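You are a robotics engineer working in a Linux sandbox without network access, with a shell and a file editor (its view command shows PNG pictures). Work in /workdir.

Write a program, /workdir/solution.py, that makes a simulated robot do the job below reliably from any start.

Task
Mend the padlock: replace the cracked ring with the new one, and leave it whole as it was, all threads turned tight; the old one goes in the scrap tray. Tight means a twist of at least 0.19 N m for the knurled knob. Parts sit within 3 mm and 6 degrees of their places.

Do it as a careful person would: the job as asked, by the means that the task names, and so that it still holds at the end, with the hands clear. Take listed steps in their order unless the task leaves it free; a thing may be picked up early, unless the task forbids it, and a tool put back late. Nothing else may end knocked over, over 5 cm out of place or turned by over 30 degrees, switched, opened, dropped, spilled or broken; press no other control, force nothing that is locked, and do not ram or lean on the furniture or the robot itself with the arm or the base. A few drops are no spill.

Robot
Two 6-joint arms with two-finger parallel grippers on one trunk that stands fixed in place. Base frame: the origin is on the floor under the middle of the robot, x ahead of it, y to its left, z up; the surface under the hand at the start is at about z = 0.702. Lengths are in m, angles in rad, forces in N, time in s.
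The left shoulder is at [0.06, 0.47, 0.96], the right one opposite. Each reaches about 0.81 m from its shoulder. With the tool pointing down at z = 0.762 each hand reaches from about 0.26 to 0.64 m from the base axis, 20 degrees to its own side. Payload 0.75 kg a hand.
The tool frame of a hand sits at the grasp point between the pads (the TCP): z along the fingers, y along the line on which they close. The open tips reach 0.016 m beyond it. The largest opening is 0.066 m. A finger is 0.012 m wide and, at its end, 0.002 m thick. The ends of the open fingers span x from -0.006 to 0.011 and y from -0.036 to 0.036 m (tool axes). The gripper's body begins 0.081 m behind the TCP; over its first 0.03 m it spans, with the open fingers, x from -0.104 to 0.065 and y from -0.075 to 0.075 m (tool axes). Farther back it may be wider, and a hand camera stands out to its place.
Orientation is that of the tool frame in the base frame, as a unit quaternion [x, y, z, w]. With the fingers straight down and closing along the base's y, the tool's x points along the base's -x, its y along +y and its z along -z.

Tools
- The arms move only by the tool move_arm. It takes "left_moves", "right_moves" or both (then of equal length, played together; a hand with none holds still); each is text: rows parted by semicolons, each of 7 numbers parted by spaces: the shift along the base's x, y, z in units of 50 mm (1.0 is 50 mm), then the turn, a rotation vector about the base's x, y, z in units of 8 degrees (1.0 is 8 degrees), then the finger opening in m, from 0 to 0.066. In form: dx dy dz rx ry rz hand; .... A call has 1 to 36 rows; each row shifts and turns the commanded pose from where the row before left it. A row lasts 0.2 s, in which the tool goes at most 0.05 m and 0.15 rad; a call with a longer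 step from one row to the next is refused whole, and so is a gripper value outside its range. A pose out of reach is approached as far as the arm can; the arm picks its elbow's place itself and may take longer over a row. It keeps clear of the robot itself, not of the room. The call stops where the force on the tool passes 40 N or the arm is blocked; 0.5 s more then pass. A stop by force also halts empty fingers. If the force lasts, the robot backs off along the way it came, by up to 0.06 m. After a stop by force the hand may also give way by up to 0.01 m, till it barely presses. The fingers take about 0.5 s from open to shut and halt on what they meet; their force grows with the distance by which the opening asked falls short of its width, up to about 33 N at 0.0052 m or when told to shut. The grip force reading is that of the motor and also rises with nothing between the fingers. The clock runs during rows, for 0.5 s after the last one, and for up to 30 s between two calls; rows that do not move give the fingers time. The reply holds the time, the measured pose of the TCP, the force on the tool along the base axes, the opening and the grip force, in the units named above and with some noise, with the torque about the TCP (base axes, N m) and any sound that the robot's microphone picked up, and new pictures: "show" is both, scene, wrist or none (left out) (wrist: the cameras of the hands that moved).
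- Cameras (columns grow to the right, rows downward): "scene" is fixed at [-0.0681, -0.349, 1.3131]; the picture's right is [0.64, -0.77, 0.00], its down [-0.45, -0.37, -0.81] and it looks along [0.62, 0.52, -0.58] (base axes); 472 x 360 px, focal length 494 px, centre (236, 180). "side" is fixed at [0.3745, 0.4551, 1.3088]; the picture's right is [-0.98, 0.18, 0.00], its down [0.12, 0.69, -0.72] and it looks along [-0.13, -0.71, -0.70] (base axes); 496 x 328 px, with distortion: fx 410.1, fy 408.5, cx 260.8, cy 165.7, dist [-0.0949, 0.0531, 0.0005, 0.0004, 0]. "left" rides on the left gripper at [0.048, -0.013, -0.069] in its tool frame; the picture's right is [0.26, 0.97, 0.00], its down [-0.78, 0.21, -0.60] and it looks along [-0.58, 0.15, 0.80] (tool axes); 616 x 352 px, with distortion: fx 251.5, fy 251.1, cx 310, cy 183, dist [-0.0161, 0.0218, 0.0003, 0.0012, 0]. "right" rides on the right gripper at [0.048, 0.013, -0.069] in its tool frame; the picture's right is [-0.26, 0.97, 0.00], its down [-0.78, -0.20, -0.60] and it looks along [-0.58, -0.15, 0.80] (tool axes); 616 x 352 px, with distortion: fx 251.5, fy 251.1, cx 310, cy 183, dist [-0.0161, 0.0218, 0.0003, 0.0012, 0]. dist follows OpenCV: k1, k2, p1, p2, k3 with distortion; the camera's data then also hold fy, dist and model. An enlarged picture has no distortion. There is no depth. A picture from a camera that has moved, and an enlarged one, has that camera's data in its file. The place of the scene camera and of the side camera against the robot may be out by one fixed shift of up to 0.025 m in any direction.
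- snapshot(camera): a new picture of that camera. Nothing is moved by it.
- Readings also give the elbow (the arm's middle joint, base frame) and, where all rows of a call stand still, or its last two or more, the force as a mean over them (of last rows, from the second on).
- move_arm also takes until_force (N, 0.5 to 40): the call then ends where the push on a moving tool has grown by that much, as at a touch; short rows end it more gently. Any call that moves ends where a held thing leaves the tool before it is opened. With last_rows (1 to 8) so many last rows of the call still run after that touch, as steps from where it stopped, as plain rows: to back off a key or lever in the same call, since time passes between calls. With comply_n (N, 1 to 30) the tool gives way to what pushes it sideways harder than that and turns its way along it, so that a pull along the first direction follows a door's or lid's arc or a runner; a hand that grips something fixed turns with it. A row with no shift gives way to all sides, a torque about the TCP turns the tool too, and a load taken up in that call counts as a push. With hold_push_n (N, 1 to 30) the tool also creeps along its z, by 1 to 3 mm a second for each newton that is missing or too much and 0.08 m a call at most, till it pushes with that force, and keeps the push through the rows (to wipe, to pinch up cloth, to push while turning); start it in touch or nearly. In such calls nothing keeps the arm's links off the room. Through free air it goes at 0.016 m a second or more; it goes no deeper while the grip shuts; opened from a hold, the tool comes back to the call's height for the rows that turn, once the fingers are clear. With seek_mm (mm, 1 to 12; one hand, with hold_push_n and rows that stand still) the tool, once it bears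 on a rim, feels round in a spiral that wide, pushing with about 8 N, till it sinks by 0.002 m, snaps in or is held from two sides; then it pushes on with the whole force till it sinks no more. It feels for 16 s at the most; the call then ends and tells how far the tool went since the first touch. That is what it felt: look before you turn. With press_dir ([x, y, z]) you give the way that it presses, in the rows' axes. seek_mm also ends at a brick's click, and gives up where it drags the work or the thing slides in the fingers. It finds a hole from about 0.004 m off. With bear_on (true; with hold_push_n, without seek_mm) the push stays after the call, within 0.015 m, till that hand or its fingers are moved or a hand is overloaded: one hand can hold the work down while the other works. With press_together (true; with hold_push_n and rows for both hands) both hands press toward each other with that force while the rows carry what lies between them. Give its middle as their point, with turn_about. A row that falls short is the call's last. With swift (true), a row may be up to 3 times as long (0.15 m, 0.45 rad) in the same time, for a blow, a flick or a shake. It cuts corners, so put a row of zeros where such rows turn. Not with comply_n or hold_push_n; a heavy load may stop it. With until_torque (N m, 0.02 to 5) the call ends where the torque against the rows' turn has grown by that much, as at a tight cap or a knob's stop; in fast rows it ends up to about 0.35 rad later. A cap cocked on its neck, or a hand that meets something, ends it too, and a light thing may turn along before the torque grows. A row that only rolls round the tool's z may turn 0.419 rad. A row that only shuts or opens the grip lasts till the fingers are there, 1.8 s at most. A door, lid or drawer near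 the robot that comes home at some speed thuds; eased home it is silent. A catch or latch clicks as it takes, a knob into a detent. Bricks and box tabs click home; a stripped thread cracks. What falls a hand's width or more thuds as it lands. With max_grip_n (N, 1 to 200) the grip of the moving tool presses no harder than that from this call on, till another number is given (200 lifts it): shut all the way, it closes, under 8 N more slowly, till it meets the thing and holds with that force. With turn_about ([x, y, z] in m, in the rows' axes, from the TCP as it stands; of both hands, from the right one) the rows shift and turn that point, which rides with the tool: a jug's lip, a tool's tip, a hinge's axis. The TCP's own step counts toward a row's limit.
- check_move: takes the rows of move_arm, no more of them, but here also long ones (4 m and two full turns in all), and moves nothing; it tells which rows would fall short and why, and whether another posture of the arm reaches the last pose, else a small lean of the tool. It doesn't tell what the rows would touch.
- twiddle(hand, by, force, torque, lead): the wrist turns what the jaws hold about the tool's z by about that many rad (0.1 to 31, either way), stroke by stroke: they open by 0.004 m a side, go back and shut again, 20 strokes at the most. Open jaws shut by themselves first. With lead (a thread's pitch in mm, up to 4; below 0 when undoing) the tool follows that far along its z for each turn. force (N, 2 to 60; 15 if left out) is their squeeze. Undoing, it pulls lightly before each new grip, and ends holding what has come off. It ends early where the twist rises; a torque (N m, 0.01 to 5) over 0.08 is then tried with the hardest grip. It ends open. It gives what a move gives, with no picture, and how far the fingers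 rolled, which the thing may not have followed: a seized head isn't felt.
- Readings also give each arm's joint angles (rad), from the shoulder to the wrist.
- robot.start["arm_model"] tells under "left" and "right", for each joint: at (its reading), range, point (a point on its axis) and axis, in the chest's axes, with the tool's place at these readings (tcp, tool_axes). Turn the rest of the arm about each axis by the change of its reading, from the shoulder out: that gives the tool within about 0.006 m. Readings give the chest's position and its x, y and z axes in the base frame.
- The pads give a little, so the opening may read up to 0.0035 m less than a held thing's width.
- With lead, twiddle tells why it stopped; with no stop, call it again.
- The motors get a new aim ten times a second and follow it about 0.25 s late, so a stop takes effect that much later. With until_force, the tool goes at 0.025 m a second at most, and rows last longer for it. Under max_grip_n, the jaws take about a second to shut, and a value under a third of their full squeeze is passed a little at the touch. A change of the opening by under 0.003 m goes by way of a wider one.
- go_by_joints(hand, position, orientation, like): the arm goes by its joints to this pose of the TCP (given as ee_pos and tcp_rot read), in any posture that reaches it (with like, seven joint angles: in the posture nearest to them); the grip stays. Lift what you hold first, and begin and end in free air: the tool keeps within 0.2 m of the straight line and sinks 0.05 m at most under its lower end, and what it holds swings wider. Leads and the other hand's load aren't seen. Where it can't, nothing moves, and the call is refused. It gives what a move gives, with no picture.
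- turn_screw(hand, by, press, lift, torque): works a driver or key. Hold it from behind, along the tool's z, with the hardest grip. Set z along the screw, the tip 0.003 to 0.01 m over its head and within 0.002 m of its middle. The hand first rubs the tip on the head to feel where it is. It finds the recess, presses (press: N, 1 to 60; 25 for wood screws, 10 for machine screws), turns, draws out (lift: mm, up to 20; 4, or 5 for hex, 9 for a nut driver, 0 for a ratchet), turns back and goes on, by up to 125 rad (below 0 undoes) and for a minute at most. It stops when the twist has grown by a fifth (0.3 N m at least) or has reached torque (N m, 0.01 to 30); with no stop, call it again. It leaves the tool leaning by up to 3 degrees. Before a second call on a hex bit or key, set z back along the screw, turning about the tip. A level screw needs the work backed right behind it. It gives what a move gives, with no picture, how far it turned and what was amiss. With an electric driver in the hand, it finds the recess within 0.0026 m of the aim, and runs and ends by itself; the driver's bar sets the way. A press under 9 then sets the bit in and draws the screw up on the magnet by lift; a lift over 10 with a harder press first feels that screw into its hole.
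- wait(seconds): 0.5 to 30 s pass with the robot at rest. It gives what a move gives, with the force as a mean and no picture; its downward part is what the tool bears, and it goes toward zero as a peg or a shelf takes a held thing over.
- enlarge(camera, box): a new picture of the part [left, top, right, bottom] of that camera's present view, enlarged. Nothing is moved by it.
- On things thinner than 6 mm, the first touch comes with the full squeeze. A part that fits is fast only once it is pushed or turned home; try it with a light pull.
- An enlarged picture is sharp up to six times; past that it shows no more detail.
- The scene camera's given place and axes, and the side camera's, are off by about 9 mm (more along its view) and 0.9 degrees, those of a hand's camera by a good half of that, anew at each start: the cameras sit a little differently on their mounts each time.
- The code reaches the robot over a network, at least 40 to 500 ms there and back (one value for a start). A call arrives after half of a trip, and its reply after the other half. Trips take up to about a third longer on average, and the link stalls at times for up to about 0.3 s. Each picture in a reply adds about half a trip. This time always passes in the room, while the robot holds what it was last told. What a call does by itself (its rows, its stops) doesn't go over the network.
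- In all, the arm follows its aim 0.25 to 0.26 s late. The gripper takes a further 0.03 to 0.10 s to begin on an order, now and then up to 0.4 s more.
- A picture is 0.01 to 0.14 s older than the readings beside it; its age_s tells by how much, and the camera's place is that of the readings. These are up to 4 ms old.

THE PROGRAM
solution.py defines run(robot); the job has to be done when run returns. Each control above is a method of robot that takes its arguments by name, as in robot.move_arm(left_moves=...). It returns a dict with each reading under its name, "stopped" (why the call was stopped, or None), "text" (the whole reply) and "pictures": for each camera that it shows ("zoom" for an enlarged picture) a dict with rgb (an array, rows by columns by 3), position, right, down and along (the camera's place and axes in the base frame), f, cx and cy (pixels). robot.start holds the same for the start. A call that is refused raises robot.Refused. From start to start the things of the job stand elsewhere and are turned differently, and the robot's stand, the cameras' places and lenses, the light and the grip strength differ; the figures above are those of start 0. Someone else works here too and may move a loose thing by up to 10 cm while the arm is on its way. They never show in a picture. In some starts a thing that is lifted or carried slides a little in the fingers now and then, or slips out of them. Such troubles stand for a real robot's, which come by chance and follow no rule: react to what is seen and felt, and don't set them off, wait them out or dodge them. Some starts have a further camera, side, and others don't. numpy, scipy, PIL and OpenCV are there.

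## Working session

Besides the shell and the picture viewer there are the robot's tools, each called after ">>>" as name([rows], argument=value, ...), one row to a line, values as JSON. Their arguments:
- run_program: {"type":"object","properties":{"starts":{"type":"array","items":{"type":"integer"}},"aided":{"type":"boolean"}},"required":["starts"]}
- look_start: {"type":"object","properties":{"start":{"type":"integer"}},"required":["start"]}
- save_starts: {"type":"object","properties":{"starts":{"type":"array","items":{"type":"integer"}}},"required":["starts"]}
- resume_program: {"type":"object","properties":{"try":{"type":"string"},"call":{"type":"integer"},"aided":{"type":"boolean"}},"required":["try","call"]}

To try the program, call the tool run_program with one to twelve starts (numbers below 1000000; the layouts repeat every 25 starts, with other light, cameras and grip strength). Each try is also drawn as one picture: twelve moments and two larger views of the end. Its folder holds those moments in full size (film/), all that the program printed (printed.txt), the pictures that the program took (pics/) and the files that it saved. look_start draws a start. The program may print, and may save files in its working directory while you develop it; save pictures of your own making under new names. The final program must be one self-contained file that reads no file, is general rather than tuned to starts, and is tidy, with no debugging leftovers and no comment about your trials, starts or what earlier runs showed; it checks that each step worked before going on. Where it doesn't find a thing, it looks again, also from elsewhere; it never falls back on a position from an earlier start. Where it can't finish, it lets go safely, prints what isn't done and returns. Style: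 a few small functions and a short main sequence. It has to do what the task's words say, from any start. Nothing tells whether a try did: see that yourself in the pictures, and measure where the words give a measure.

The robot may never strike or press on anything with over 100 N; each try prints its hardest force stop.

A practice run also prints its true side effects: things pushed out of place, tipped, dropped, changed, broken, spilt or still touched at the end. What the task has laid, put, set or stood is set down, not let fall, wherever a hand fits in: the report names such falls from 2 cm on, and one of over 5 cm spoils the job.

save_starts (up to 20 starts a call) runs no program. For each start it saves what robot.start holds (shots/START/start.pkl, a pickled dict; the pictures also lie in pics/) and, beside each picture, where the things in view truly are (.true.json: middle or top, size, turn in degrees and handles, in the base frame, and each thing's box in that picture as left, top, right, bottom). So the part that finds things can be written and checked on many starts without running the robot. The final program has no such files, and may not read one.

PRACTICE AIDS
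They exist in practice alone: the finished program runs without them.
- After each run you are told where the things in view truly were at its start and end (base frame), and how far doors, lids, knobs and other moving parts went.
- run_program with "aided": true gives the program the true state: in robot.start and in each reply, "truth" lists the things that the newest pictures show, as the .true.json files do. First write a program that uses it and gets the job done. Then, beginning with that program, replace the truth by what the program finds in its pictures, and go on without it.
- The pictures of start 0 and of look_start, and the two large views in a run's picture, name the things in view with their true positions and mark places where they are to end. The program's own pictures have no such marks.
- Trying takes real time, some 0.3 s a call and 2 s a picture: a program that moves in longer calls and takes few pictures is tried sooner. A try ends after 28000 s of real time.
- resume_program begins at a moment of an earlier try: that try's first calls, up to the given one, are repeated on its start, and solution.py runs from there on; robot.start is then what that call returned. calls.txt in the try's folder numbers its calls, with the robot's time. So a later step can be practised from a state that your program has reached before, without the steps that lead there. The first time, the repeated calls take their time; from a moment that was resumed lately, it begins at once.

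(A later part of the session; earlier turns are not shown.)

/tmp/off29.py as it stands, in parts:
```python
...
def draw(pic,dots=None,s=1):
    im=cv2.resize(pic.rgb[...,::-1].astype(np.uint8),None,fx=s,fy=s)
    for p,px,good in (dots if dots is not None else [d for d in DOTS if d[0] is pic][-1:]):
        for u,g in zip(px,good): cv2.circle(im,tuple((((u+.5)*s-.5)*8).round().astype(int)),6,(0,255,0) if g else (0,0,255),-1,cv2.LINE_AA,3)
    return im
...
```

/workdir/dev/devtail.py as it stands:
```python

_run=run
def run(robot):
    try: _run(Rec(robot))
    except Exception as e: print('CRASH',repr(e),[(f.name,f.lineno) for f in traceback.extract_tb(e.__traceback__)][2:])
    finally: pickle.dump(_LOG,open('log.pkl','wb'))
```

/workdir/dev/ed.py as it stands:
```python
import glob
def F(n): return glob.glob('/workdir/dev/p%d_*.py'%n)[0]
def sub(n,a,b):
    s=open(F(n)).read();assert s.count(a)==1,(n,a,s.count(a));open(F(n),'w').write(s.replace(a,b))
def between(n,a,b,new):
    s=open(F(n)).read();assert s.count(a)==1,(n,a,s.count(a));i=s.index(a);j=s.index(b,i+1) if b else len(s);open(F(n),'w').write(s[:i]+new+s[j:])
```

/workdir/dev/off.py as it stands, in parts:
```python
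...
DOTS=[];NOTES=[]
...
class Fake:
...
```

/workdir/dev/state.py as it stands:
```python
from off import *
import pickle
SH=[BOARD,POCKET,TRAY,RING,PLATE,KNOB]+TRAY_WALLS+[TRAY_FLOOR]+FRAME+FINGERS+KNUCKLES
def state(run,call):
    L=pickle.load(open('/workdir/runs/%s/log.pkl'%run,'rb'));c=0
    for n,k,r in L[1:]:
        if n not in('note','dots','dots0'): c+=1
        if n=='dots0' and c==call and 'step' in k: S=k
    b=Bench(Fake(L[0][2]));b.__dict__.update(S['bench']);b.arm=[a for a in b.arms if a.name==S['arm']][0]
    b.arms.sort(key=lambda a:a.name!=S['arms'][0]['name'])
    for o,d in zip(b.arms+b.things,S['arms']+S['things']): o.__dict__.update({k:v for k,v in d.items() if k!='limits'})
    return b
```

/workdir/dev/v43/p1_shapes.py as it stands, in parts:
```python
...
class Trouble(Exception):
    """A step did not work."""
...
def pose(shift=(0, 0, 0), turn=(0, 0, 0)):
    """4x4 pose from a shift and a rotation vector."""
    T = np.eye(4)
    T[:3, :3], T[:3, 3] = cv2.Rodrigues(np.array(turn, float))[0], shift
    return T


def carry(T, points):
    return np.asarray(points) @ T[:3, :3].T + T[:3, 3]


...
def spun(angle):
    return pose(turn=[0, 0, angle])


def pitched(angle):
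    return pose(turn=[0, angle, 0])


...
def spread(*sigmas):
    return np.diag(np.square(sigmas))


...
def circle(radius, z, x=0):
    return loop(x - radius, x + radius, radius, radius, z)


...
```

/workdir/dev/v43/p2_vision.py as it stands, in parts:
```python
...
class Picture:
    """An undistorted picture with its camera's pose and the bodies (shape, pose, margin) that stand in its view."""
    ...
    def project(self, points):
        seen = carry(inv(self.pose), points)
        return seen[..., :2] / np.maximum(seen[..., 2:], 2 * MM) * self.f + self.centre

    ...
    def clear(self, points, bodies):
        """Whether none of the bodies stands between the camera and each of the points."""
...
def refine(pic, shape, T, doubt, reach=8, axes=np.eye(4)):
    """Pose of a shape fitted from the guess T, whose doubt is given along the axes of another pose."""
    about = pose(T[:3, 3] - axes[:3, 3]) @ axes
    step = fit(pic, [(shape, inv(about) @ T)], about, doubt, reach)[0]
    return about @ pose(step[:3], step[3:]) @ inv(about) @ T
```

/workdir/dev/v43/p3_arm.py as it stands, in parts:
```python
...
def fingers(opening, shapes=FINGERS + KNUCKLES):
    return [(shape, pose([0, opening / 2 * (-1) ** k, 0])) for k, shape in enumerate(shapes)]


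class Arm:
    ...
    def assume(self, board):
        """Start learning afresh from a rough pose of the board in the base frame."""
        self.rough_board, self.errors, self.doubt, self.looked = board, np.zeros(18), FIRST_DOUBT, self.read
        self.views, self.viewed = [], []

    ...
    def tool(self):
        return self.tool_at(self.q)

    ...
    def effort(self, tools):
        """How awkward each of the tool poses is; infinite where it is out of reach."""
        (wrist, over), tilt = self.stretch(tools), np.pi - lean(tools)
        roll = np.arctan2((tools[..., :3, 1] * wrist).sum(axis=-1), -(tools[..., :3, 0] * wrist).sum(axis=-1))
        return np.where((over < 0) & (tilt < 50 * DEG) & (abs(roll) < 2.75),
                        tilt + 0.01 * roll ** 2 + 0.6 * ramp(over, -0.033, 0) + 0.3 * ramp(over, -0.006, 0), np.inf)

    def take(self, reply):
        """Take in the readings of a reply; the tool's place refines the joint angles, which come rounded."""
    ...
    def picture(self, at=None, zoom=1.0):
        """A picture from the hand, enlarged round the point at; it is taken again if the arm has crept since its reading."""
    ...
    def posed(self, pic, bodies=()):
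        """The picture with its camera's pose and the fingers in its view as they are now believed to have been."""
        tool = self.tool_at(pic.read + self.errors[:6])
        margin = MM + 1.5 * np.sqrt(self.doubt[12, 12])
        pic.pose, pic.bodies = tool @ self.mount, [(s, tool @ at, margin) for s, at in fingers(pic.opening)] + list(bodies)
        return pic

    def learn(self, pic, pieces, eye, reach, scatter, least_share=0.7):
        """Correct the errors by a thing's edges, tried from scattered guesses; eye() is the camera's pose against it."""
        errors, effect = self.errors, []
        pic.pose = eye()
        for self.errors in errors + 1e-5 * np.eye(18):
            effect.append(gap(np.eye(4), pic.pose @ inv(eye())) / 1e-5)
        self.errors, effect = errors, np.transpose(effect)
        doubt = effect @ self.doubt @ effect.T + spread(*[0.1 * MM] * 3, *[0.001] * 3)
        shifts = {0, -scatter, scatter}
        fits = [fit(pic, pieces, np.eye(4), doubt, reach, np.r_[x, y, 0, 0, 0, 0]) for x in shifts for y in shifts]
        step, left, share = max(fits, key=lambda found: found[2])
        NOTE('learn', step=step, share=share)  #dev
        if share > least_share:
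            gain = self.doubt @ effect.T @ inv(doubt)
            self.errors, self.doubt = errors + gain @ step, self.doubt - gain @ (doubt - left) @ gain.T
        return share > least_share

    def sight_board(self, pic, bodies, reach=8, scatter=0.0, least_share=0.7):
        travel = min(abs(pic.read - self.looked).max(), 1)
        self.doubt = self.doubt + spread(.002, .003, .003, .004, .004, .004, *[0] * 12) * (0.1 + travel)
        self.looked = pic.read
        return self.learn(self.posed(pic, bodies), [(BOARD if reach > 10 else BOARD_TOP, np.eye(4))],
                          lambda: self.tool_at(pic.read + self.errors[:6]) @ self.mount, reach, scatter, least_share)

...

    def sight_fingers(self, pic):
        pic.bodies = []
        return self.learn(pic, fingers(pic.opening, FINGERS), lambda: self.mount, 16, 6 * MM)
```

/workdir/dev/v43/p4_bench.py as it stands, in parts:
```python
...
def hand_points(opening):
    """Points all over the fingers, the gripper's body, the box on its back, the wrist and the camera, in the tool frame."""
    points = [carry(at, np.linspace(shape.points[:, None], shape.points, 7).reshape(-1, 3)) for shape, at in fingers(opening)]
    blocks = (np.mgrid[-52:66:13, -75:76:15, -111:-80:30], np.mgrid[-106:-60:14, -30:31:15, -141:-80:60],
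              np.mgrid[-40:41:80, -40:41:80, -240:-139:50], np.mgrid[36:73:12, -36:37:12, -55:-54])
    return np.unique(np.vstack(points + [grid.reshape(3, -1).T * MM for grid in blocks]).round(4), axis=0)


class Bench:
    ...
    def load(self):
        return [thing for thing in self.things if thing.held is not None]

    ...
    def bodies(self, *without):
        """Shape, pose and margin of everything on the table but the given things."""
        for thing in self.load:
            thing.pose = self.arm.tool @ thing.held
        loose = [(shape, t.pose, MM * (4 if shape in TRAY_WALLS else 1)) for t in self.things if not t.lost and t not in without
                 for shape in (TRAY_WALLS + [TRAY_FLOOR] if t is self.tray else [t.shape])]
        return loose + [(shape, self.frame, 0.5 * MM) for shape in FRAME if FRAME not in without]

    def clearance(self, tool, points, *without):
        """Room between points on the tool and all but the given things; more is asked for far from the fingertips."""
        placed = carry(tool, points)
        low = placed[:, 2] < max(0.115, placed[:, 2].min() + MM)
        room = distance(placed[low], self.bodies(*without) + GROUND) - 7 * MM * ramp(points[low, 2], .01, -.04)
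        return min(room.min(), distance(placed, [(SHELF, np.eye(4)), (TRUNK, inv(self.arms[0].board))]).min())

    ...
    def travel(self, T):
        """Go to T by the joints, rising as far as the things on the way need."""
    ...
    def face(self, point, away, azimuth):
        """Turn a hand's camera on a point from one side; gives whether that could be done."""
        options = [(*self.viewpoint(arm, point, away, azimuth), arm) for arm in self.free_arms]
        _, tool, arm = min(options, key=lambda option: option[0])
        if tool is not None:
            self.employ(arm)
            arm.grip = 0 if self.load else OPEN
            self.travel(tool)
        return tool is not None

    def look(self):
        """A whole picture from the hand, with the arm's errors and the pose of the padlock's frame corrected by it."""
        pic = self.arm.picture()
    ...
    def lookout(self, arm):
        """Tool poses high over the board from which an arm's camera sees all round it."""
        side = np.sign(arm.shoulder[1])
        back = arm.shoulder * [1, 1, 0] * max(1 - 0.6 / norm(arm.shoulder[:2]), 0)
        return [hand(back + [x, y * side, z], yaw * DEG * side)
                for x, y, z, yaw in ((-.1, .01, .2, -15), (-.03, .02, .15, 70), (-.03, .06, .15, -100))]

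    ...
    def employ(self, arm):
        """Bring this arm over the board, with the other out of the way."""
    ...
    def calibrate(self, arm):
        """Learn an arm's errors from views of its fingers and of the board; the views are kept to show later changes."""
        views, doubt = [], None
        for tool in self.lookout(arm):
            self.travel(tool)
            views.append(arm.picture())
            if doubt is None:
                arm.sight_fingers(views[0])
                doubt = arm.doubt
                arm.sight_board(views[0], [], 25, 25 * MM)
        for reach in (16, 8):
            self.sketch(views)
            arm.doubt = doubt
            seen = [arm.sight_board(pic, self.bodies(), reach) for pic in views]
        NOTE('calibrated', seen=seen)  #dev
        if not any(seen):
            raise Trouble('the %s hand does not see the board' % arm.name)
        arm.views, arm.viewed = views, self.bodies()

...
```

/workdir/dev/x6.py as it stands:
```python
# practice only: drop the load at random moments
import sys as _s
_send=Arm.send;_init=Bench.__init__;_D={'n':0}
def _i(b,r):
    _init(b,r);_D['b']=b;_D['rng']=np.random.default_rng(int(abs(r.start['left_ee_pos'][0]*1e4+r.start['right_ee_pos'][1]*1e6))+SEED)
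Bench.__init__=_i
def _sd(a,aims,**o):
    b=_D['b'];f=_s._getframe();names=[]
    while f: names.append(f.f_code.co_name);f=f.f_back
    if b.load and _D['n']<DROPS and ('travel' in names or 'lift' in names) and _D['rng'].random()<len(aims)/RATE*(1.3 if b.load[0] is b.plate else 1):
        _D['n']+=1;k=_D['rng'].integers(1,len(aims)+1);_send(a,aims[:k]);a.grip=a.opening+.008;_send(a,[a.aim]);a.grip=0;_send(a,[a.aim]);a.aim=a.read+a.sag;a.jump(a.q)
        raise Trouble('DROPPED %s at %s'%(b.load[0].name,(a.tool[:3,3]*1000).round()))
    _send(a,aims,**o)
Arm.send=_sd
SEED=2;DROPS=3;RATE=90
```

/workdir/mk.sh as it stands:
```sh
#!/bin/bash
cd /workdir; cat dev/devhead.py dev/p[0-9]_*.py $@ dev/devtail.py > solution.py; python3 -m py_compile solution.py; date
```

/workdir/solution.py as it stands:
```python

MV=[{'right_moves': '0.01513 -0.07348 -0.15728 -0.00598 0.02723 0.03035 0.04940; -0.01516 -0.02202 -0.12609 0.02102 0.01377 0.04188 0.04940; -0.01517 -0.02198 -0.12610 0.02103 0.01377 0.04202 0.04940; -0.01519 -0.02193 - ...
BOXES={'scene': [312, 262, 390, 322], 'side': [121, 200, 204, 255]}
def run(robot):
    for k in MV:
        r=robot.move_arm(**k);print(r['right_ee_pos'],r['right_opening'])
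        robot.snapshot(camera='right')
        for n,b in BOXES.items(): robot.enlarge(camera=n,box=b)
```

>>> resume_program(try="043_start236", call=367)

```text
start 236: the program ran to its end; ended at 735 s after 12 calls; force stops 0; side effects: none; picture: runs/044_start236/film.png
truly, at the start (base frame, m): letter ring middle [0.475, 0.05, 0.73], turned -90.0 degrees; letter ring middle [0.475, 0.05, 0.742], turned -90.0 degrees; letter ring middle [0.475, 0.05, 0.754], turned -90.0 degrees; new ring middle [0.574, 0.009, 0.713], turned 26.0 degrees; end plate middle [0.494, 0.05, 0.777], turned -90.0 degrees; knurled knob middle [0.475, 0.05, 0.792], turned -90.0 degrees; cracked ring middle [0.475, 0.05, 0.766], turned -90.0 degrees; scrap top [0.466, 0.183, 0.716], turned -167.0 degrees; scrap tray middle [0.466, 0.183, 0.723], turned -167.0 degrees; padlock frame middle [0.494, 0.05, 0.751], turned -90.0 degrees; mending board middle [0.475, 0.05, 0.711], turned -90.0 degrees; thin screwdriver middle [0.827, 0.12, 0.949], turned 70.0 degrees
truly, at the end (base frame, m): letter ring middle [0.474, 0.05, 0.73], turned -89.0 degrees; letter ring middle [0.474, 0.05, 0.742], turned -89.0 degrees; letter ring middle [0.474, 0.05, 0.754], turned -89.0 degrees; new ring middle [0.625, 0.034, 0.708], turned 33.0 degrees; end plate middle [0.425, -0.021, 0.716], turned -120.0 degrees; knurled knob middle [0.486, 0.118, 0.723], turned -46.0 degrees; cracked ring middle [0.468, 0.183, 0.722], turned 34.0 degrees; scrap top [0.466, 0.183, 0.716], turned -167.0 degrees; padlock frame middle [0.493, 0.05, 0.751], turned -90.0 degrees; mending board middle [0.475, 0.05, 0.711], turned -90.0 degrees; scrap tray middle [0.466, 0.183, 0.723], turned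 -167.0 degrees; studded bracket middle [0.866, -0.04, 0.956], turned -87.0 degrees; large screwdriver middle [0.841, -0.085, 0.955], turned 96.0 degrees; striped rag middle [0.87, 0.17, 0.956], its own corners [[0.837, 0.352, 0.942], [0.798, 0.044, 0.942], [0.966, 0.057, 0.942], [0.984, 0.244, 0.942]], 60% lying open; screw packet middle [0.922, -0.07, 0.947]; leaflet middle [0.936, -0.109, 0.942], its own corners [[0.978, -0.046, 0.942], [0.861, -0.122, 0.942], [0.894, -0.172, 0.942], [1.011, -0.096, 0.942]], 100% lying open
[0.5684, -0.0055, 0.7492] 0.049
[0.5693, -0.0075, 0.733] 0.049
[0.5694, -0.007, 0.7316] 0.0
```

```bash
cd /workdir && ls runs/044_start236/pics/*.png | tail -12; python3 - <<'E'
import glob,cv2,numpy as np
fs=sorted(glob.glob('/workdir/runs/044_start236/pics/*.png'))[-9:]
ims=[cv2.imread(f) for f in fs];ims=[cv2.resize(i,(int(i.shape[1]*330/i.shape[0]),330)) for i in ims]
cv2.imwrite('/workdir/v/a.png',np.vstack([np.hstack(ims[k:k+3]) for k in (0,3,6)]))
E
./mk.sh
```

```text
runs/044_start236/pics/413_zoom.png
runs/044_start236/pics/415_right.png
runs/044_start236/pics/416_zoom.png
runs/044_start236/pics/417_zoom.png
runs/044_start236/pics/419_right.png
runs/044_start236/pics/420_zoom.png
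runs/044_start236/pics/421_zoom.png
runs/044_start236/pics/423_right.png
runs/044_start236/pics/424_zoom.png
runs/044_start236/pics/425_zoom.png
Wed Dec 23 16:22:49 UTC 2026
```

View /workdir/v/a.png

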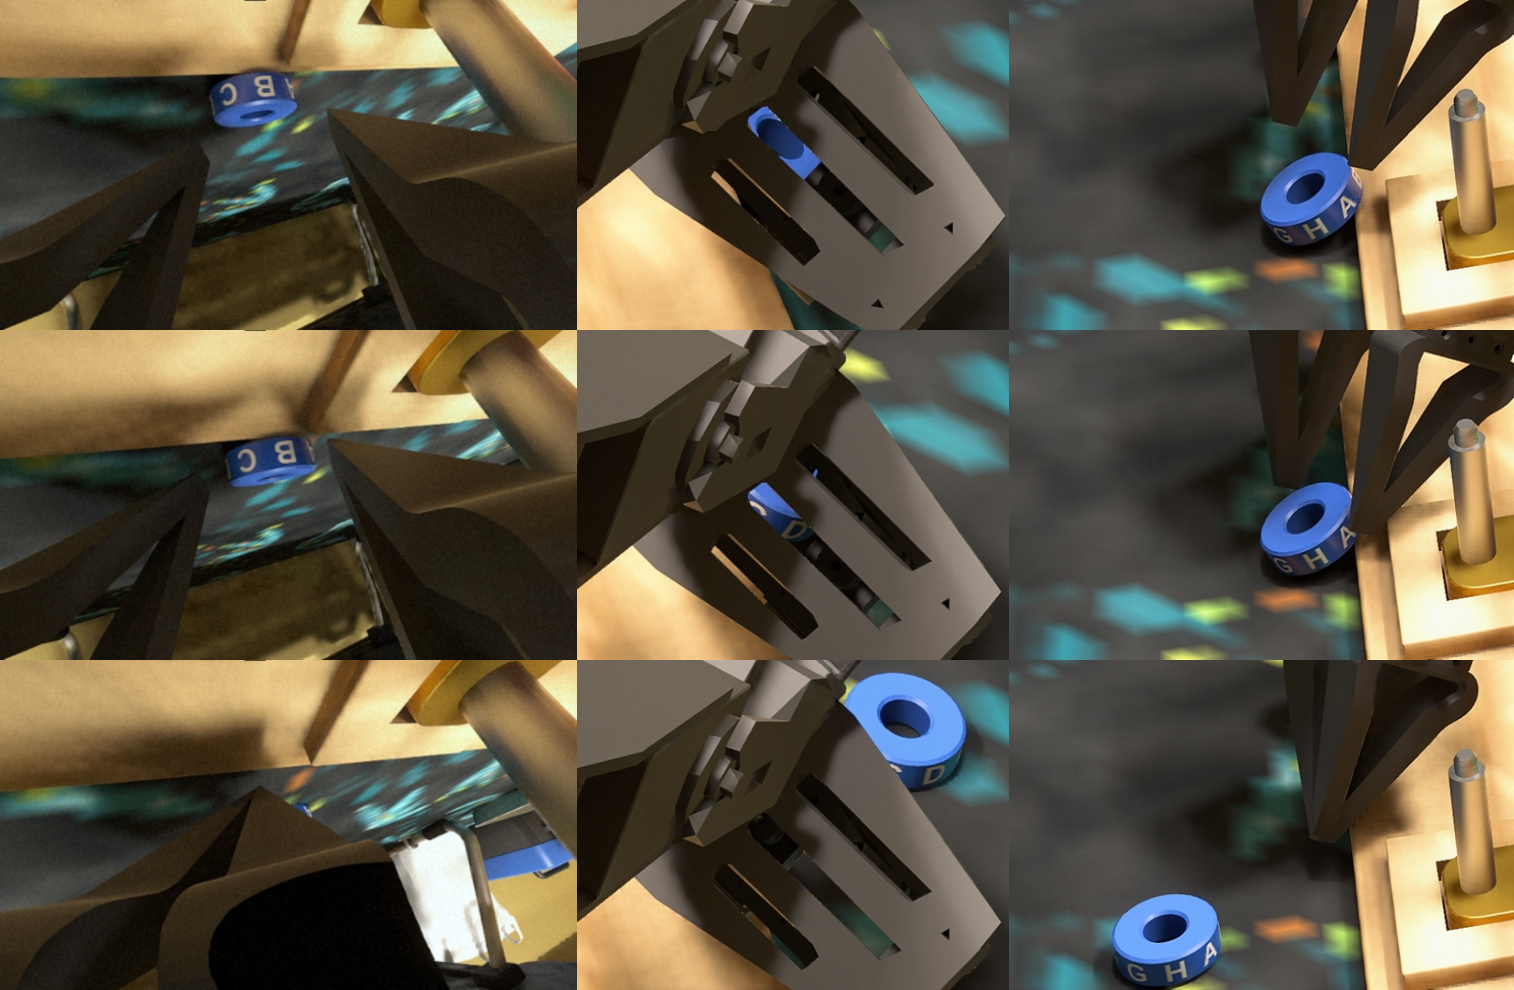

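```bash
cd /workdir/dev && export OMP_NUM_THREADS=1 OPENBLAS_NUM_THREADS=1; cat > t12.py <<'E'
from state import *
np.set_printoptions(precision=1,suppress=True,linewidth=170)
b=state('043_start236',370)
t=b.new
for arm in b.arms:
  top=t.pose[:3,3]+[0,0,.003];way=(arm.shoulder-top)*[1,1,0];print(arm.name,norm(way));way/=norm(way)
  for short in (0,4,12):
    print(' short',short)
    out=[]
    for roll in range(-150,151,15):
        best=None
        for tilt in np.arange(20,50,1):
            R=spun(np.arctan2(-way[1],-way[0]))@pitched(-tilt*DEG)@spun(roll*DEG)@DOWN
            cs=np.array([[9,0,16],[-1,0,16]])*MM;c=cs[np.argmin(cs@R[2,:3])]
            T=pose(top+way*short*MM+[0,0,.004*(short>7)])@R@pose(-c)
            if np.isfinite(arm.effort(T)): best=(tilt,round(b.clearance(T,hand_points(0),t)*1000));break
        out.append('%d:%s'%(roll,best and '%d/%d'%best))
    print('  ',' '.join(out))
E
python3 t12.py
```

```text
left 0.6952039480218856
 short 0
   -150:34/-10 -135:34/-12 -120:34/-9 -105:34/-11 -90:34/-12 -75:35/-11 -60:35/-9 -45:36/-11 -30:36/-11 -15:36/-12 0:36/-14 15:36/-9 30:36/-9 45:36/-10 60:35/-13 75:35/-12 90:34/-11 105:34/-8 120:34/-9 135:34/-11 150:34/-12
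 short 4
   -150:33/-11 -135:33/-12 -120:33/-9 -105:33/-11 -90:33/-10 -75:33/-10 -60:34/-8 -45:34/-12 -30:34/-11 -15:35/-10 0:35/-17 15:35/-11 30:34/-9 45:34/-13 60:34/-16 75:33/-11 90:33/-8 105:33/-10 120:33/-8 135:33/-11 150:33/-12
 short 12
   -150:29/-12 -135:29/-9 -120:29/-11 -105:29/-12 -90:29/-8 -75:29/-9 -60:30/-11 -45:30/-11 -30:31/-11 -15:31/-10 0:31/-18 15:31/-15 30:31/-13 45:30/-15 60:30/-16 75:29/-10 90:29/-7 105:29/-8 120:29/-9 135:29/-10 150:29/-12
right 0.6987987995143179
 short 0
   -150:35/5 -135:35/2 -120:34/2 -105:34/2 -90:34/1 -75:35/3 -60:36/3 -45:36/4 -30:36/3 -15:37/10 0:37/10 15:37/9 30:36/6 45:36/8 60:36/7 75:35/4 90:34/2 105:34/2 120:34/7 135:35/7 150:35/8
 short 4
   -150:33/6 -135:33/3 -120:33/3 -105:33/3 -90:33/3 -75:33/3 -60:34/2 -45:34/4 -30:35/4 -15:35/9 0:35/9 15:35/10 30:35/7 45:34/9 60:34/7 75:33/6 90:33/4 105:33/4 120:33/8 135:33/7 150:33/7
 short 12
   -150:29/8 -135:29/8 -120:29/6 -105:29/7 -90:29/7 -75:30/5 -60:30/2 -45:31/6 -30:31/3 -15:31/8 0:31/9 15:31/9 30:31/8 45:31/8 60:30/8 75:30/6 90:29/7 105:29/8 120:29/8 135:29/8 150:29/8
```

```bash
cd /workdir/dev && export OMP_NUM_THREADS=1 OPENBLAS_NUM_THREADS=1; cat > t13.py <<'E'
from state import *
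np.set_printoptions(precision=1,suppress=True,linewidth=170)
b=state('043_start236',370)
t=b.new;arm=b.arm
d=json.load(open('/workdir/runs/044_start236/pics/419_right.json'));print(d.keys())
d=dict(b.robot.start['pictures']['right']);d['rgb']=cv2.imread('/workdir/runs/044_start236/pics/419_right.png')[...,::-1].copy()
pic=Picture(d);pic.read=arm.read;pic.opening=.049
arm.posed(pic,b.bodies(t)+[(s,T,0.0005) for s,T in GROUND[:2]])
T=refine(pic,RING,t.pose,spread(.005,.005,.005,.02,.02,.02),14)
print('believed',(inv(arm.tool)@t.pose)[:3,3]*1000,'seen',(inv(arm.tool)@T)[:3,3]*1000, (inv(arm.tool)@T)[:3,2]*10)
im=draw(pic,s=3)
for s,at in fingers(.049,FINGERS):
    for u in pic.project(carry(arm.tool@at,s.points[:4])): cv2.circle(im,tuple(((u+.5)*3).astype(int)),3,(0,255,255),-1)
cv2.imwrite('/workdir/v/a.png',im[200:700,500:1300])
E
python3 t13.py
```

```text
dict_keys(['position', 'right', 'down', 'along', 'f', 'cx', 'cy', 'fy', 'dist', 'model', 'age_s'])
believed [ 4.   1.  16.2] seen [ 2.4  0.4 19.1] [-8.1 -0.  -5.9]
```

View /workdir/v/a.png

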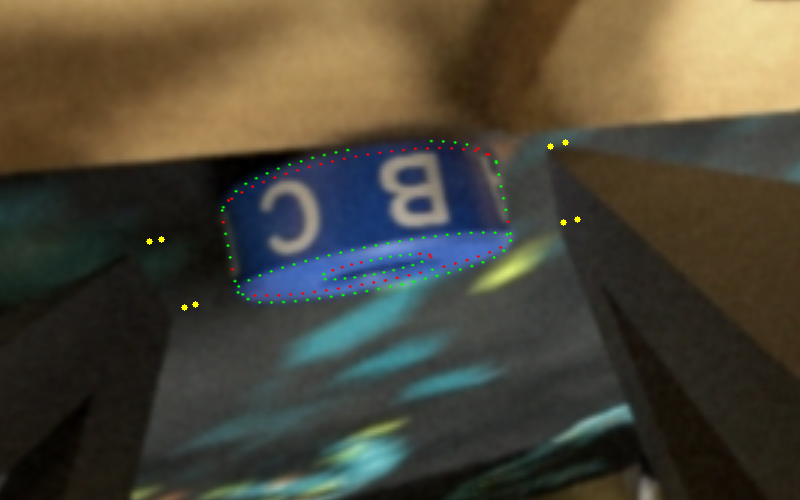

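```bash
cd /workdir && export OMP_NUM_THREADS=1 OPENBLAS_NUM_THREADS=1; python3 dev/log.py 043.236 340 356 | grep -v follow | sed 's/  */ /g' | cut -c1-150; cat dev/c1.py
```

```text
348 # learn step=[ 2.6 -6.4 -1.7][-0.1 -0.3 0.5] share=0.7524
348 # learn step=[ -0.4 -19.8 -0.7][ 0.5 2. -2.4] share=0.9266
354 # learn step=[-0. 0.7 1.3][-0.1 0.4 -0. ] share=0.9439
354 # learn step=[-0.3 3.9 0.9][0.2 0.2 0. ] share=0.9474
354 # learn step=[ 1.6 -3.8 -0.4][ 0.1 -0.5 0.1] share=0.9535
354 # learn step=[-1.7 1.4 1.2][ 0.1 -0.2 0.1] share=0.925
354 # learn step=[ 0.7 1.5 -0.5][-0.2 -0. -0.1] share=0.9396
354 # learn step=[ 0.2 -2.6 0.1][ 0.1 -0.2 -0.1] share=0.9103
354 # calibrated seen=[np.True_, np.True_, np.True_]
import sys;sys.path.insert(0,'/workdir/dev')
from show import *
T=[]
for a in sys.argv[1:]:
    if a[0]=='-': continue
    n,cs=a.split(':');P=pics(load(n))
    T+=[label(p[2],n+':'+str(p[0])) for p in P if str(p[0]) in cs.split(',')]
tile(T,2 if len(T)<5 else 3,sc=1.5 if len(T)<5 else 1)
```

```bash
cd /workdir/dev && export OMP_NUM_THREADS=1 OPENBLAS_NUM_THREADS=1; cat > fcal0.py <<'E'
# gather the calibration views of all runs into one small file
from off import *
import pickle,os
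out=[]
for d in sorted(glob.glob('/workdir/runs/0*_start*')):
    if int(os.path.basename(d)[:3]) not in (27,28,29,32,35,36,38,41,43) or not os.path.exists(d+'/log.pkl'): continue
    L=pickle.load(open(d+'/log.pkl','rb'));last=L[0][2];P=[]
    st=dict(last,pictures={n:dict(p,rgb=p['rgb'][:1,:1],shape=p['rgb'].shape) for n,p in last['pictures'].items()})
    for n,k,r in L[1:]:
        if n in('move_arm','go_by_joints','wait'): last={a:b for a,b in r.items() if a!='pictures'}
        if n=='enlarge' and k['camera'] in('left','right'): P.append((k['camera'],r['pictures']['zoom'],last))
        if n=='note' and r['text']=='calibrated': out.append((os.path.basename(d),st,P[-3:]))
    del L
pickle.dump(out,open('/workdir/dev/fcal.pkl','wb'));print(len(out))
E
time python3 fcal0.py; ls -la fcal.pkl
```

```text
147
-rw-r--r-- 1 agent agent 289233292 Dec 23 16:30 fcal.pkl
real	0m6.989s
user	0m2.096s
sys	0m3.549s
```

```bash
cd /workdir/dev && export OMP_NUM_THREADS=1 OPENBLAS_NUM_THREADS=1; cat > fcal.py <<'E'
from off import *
import pickle
np.set_printoptions(precision=1,suppress=True,linewidth=190)
D=pickle.load(open('/workdir/dev/fcal.pkl','rb'))
def setup(e):
    name,st,P=e
    st=dict(st,pictures={n:dict(p,rgb=np.zeros(p['shape'],np.uint8)) for n,p in st['pictures'].items()})
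    arm=Arm(Fake(st),P[0][0]);views=[]
    for _,d,r in P:
        arm.take(r);p=Picture(d);p.read,p.opening=arm.read,arm.opening;views.append(p)
    return arm,views
def tipin(arm): return carry(inv(arm.mount),[.004,0,.016])*1000
def off(arm): return arm.rough_mount[:3,:3]@(tipin(arm)-carry(inv(arm.rough_mount),[.004,0,.016])*1000)
if __name__=='__main__':
  S=[]
  for e in D:
    arm,views=setup(e);R=[]
    for p in views:
        arm.assume(np.eye(4));NOTES.clear();DOTS.clear();arm.sight_fingers(p);R.append((NOTES[-1][1]['share'],off(arm)))
    sp=np.ptp([r[1] for r in R],axis=0).max();S.append([r[0] for r in R])
    if sp>1 or R[0][0]<.8: print(e[0],arm.name[0],' '.join('%.2f %s'%r for r in R))
  print(np.percentile(np.array(S)*100,[0,5,25,50,100],axis=0))
E
time python3 fcal.py
```

```text
027_start106 l 0.95 [-1.2  0.6 -7.6] 0.70 [0. 0. 0.] 0.96 [-1.2  0.7 -7.3]
027_start110 l 0.92 [-7.8  6.5  9.1] 0.94 [-7.8  6.5  9.2] 0.84 [-5.8  3.8  3.2]
028_start114 l 0.76 [  2.4  -6.4 -15.7] 0.77 [  0.6  -7.8 -11. ] 0.97 [  4.5  -4.6 -21.3]
029_start131 l 0.88 [  6.9   0.2 -13.7] 0.67 [0. 0. 0.] 0.95 [  6.8   0.3 -13.6]
029_start145 l 0.84 [ 10.7  -5.8 -15.3] 0.56 [0. 0. 0.] 0.95 [ 10.7  -5.7 -15.2]
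032_start139 l 0.96 [  3.1  -3.1 -12.1] 0.73 [-0.2 -5.3 -3.5] 0.96 [  3.1  -3.1 -12. ]
032_start140 l 0.91 [-9.4  6.  10.1] 0.93 [-9.5  6.  10.3] 0.84 [-7.3  3.1  4.1]
035_start151 l 0.94 [-8.   9.8  2.4] 0.92 [-7.9  9.8  2.4] 0.84 [-6.2  7.2 -2.3]
035_start172 l 0.94 [ -1.1  -5.2 -10.7] 0.79 [-3.6 -6.9 -4.2] 0.95 [ -1.1  -5.1 -10.6]
036_start191 l 0.92 [-1.6  9.4  7. ] 0.94 [-1.6  9.4  7.2] 0.83 [-0.1  6.9  2.5]
038_start214 l 0.96 [  0.9  -2.6 -13.2] 0.76 [-1.3 -4.  -7.4] 0.96 [  0.9  -2.5 -13.1]
041_start208 l 0.95 [  9.5  -6.3 -13.9] 0.61 [0. 0. 0.] 0.92 [  9.4  -6.2 -13.8]
041_start220 l 0.93 [  6.6  -3.4 -12.1] 0.74 [ 2.6 -6.4 -0.6] 0.95 [  6.5  -3.4 -11.8]
043_start225 r 0.86 [-4.7 -8.9  9.1] 0.85 [-3.  -6.3  4.3] 0.86 [-4.7 -9.   9.3]
043_start236 r 0.75 [ 2.5 -6.3 -1.7] 0.96 [ 4.5 -7.2 -7.4] 0.92 [ 4.5 -7.1 -7.3]
043_start246 r 0.91 [-3.5 -9.3  3.6] 0.94 [-3.6 -9.3  3.7] 0.84 [-1.7 -6.5 -1.7]
043_start248 l 0.94 [ 0.2 -3.9 -8.4] 0.82 [-0.6 -4.4 -6.3] 0.96 [ 0.2 -3.9 -8.3]
[[75.2 56.1 83.2]
 [84.8 77.5 88.3]
 [91.1 91.3 92.7]
 [93.5 93.3 93.9]
 [96.4 96.1 97.3]]
real	0m36.221s
user	0m35.813s
sys	0m0.600s
```

```bash
cd /workdir/dev && export OMP_NUM_THREADS=1 OPENBLAS_NUM_THREADS=1; python3 - <<'E'
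exec(open('/workdir/dev/ed.py').read())
sub(3,'''    def learn(self, pic, pieces, eye, reach, scatter, least_share=0.7):
        """Correct the errors by a thing's edges, tried from scattered guesses; eye() is the camera's pose against it."""
        errors, effect = self.errors, []
        pic.pose = eye()
''','''    def learn(self, pics, pieces, eye, reach, scatter, least_share=0.7):
        """Correct the errors by the best fit of a thing's edges from scattered guesses; eye() is the camera's pose against it."""
        errors, effect = self.errors, []
        for pic in pics:
            pic.pose = eye()
''')
sub(3,'''np.r_[x, y, 0, 0, 0, 0]) for x in shifts for y in shifts]''','''np.r_[x, y, 0, 0, 0, 0]) for pic in pics for x in shifts for y in shifts]''')
sub(3,'''self.learn(self.posed(pic, bodies), [(''','''self.learn([self.posed(pic, bodies)], [(''')
sub(3,'''    def sight_fingers(self, pic):
        pic.bodies = []
        return self.learn(pic, fingers(pic.opening, FINGERS), lambda: self.mount, 16, 6 * MM)''','''    def sight_fingers(self, pics):
        for pic in pics:
            pic.bodies = []
        return self.learn(pics, fingers(self.opening, FINGERS), lambda: self.mount, 16, 6 * MM)''')
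sub(4,'''        views, doubt = [], None
        for tool in self.lookout(arm):
            self.travel(tool)
            views.append(arm.picture())
            if doubt is None:
                arm.sight_fingers(views[0])
                doubt = arm.doubt
                arm.sight_board(views[0], [], 25, 25 * MM)
''','''        views = []
        for tool in self.lookout(arm):
            self.travel(tool)
            views.append(arm.picture())
            arm.assume(arm.rough_board)
            arm.sight_fingers(views)
            doubt = arm.doubt
            arm.sight_board(views[0], [], 25, 25 * MM)
''')
E
cat > fcal2.py <<'E'
from fcal import *
S=[]
for e in D:
    arm,views=setup(e);NOTES.clear();arm.sight_fingers(views);s,o=NOTES[-1][1]['share'],off(arm)
    best=(0,);base=arm.errors.copy()
    for dz in (-8,8):
      for dx in (0,):
        arm.assume(np.eye(4));arm.errors=base.copy();arm.errors[12:15]+=arm.rough_mount[:3,:3].T@np.array([dx,0,dz])*MM;DOTS.clear()
        arm.sight_fingers(views[::2])
        if NOTES[-1][1]['share']>best[0]: best=(NOTES[-1][1]['share'],off(arm))
    S.append(s)
    if best[0]>s+.01 or s<.88: print(e[0],arm.name[0],'%.2f'%s,o,'%.2f %s'%best)
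print(np.percentile(np.array(S)*100,[0,5,25,50,100]))
E
time python3 fcal2.py
```

```text
028_start121 l 0.93 [0.9 2.7 4.2] 0.94 [0.9 2.7 4.2]
032_start140 l 0.93 [-9.5  6.  10.3] 0.94 [-9.5  6.  10.5]
041_start208 l 0.95 [  9.5  -6.3 -13.9] 0.96 [  9.2  -6.3 -14.1]
043_start225 r 0.86 [-4.7 -8.9  9.1] 0.87 [-4.7 -9.   9.4]
[85.7 92.2 94.3 94.9 97.3]
real	1m27.036s
user	1m26.883s
sys	0m0.408s
```

```bash
cd /workdir/dev && export OMP_NUM_THREADS=1 OPENBLAS_NUM_THREADS=1; rm fcal.pkl; python3 - <<'E'
exec(open('/workdir/dev/ed.py').read())
sub(5,'''            return tool
    thing.lost = True
    raise Trouble('the %s cannot be reached' % thing.name)''','''            return tool
    thing.lost = True
    bench.employ(next(arm for arm in bench.arms if arm is not bench.arm))
    raise Trouble('the %s cannot be reached' % thing.name)''')
E
sed -i 's/SEED=2/SEED=3/' x6.py; cd ..; ./mk.sh dev/x6.py; df -h . | tail -1
```

```text
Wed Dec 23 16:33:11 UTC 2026
/dev/vda        252G   24G   58G  29% /
```

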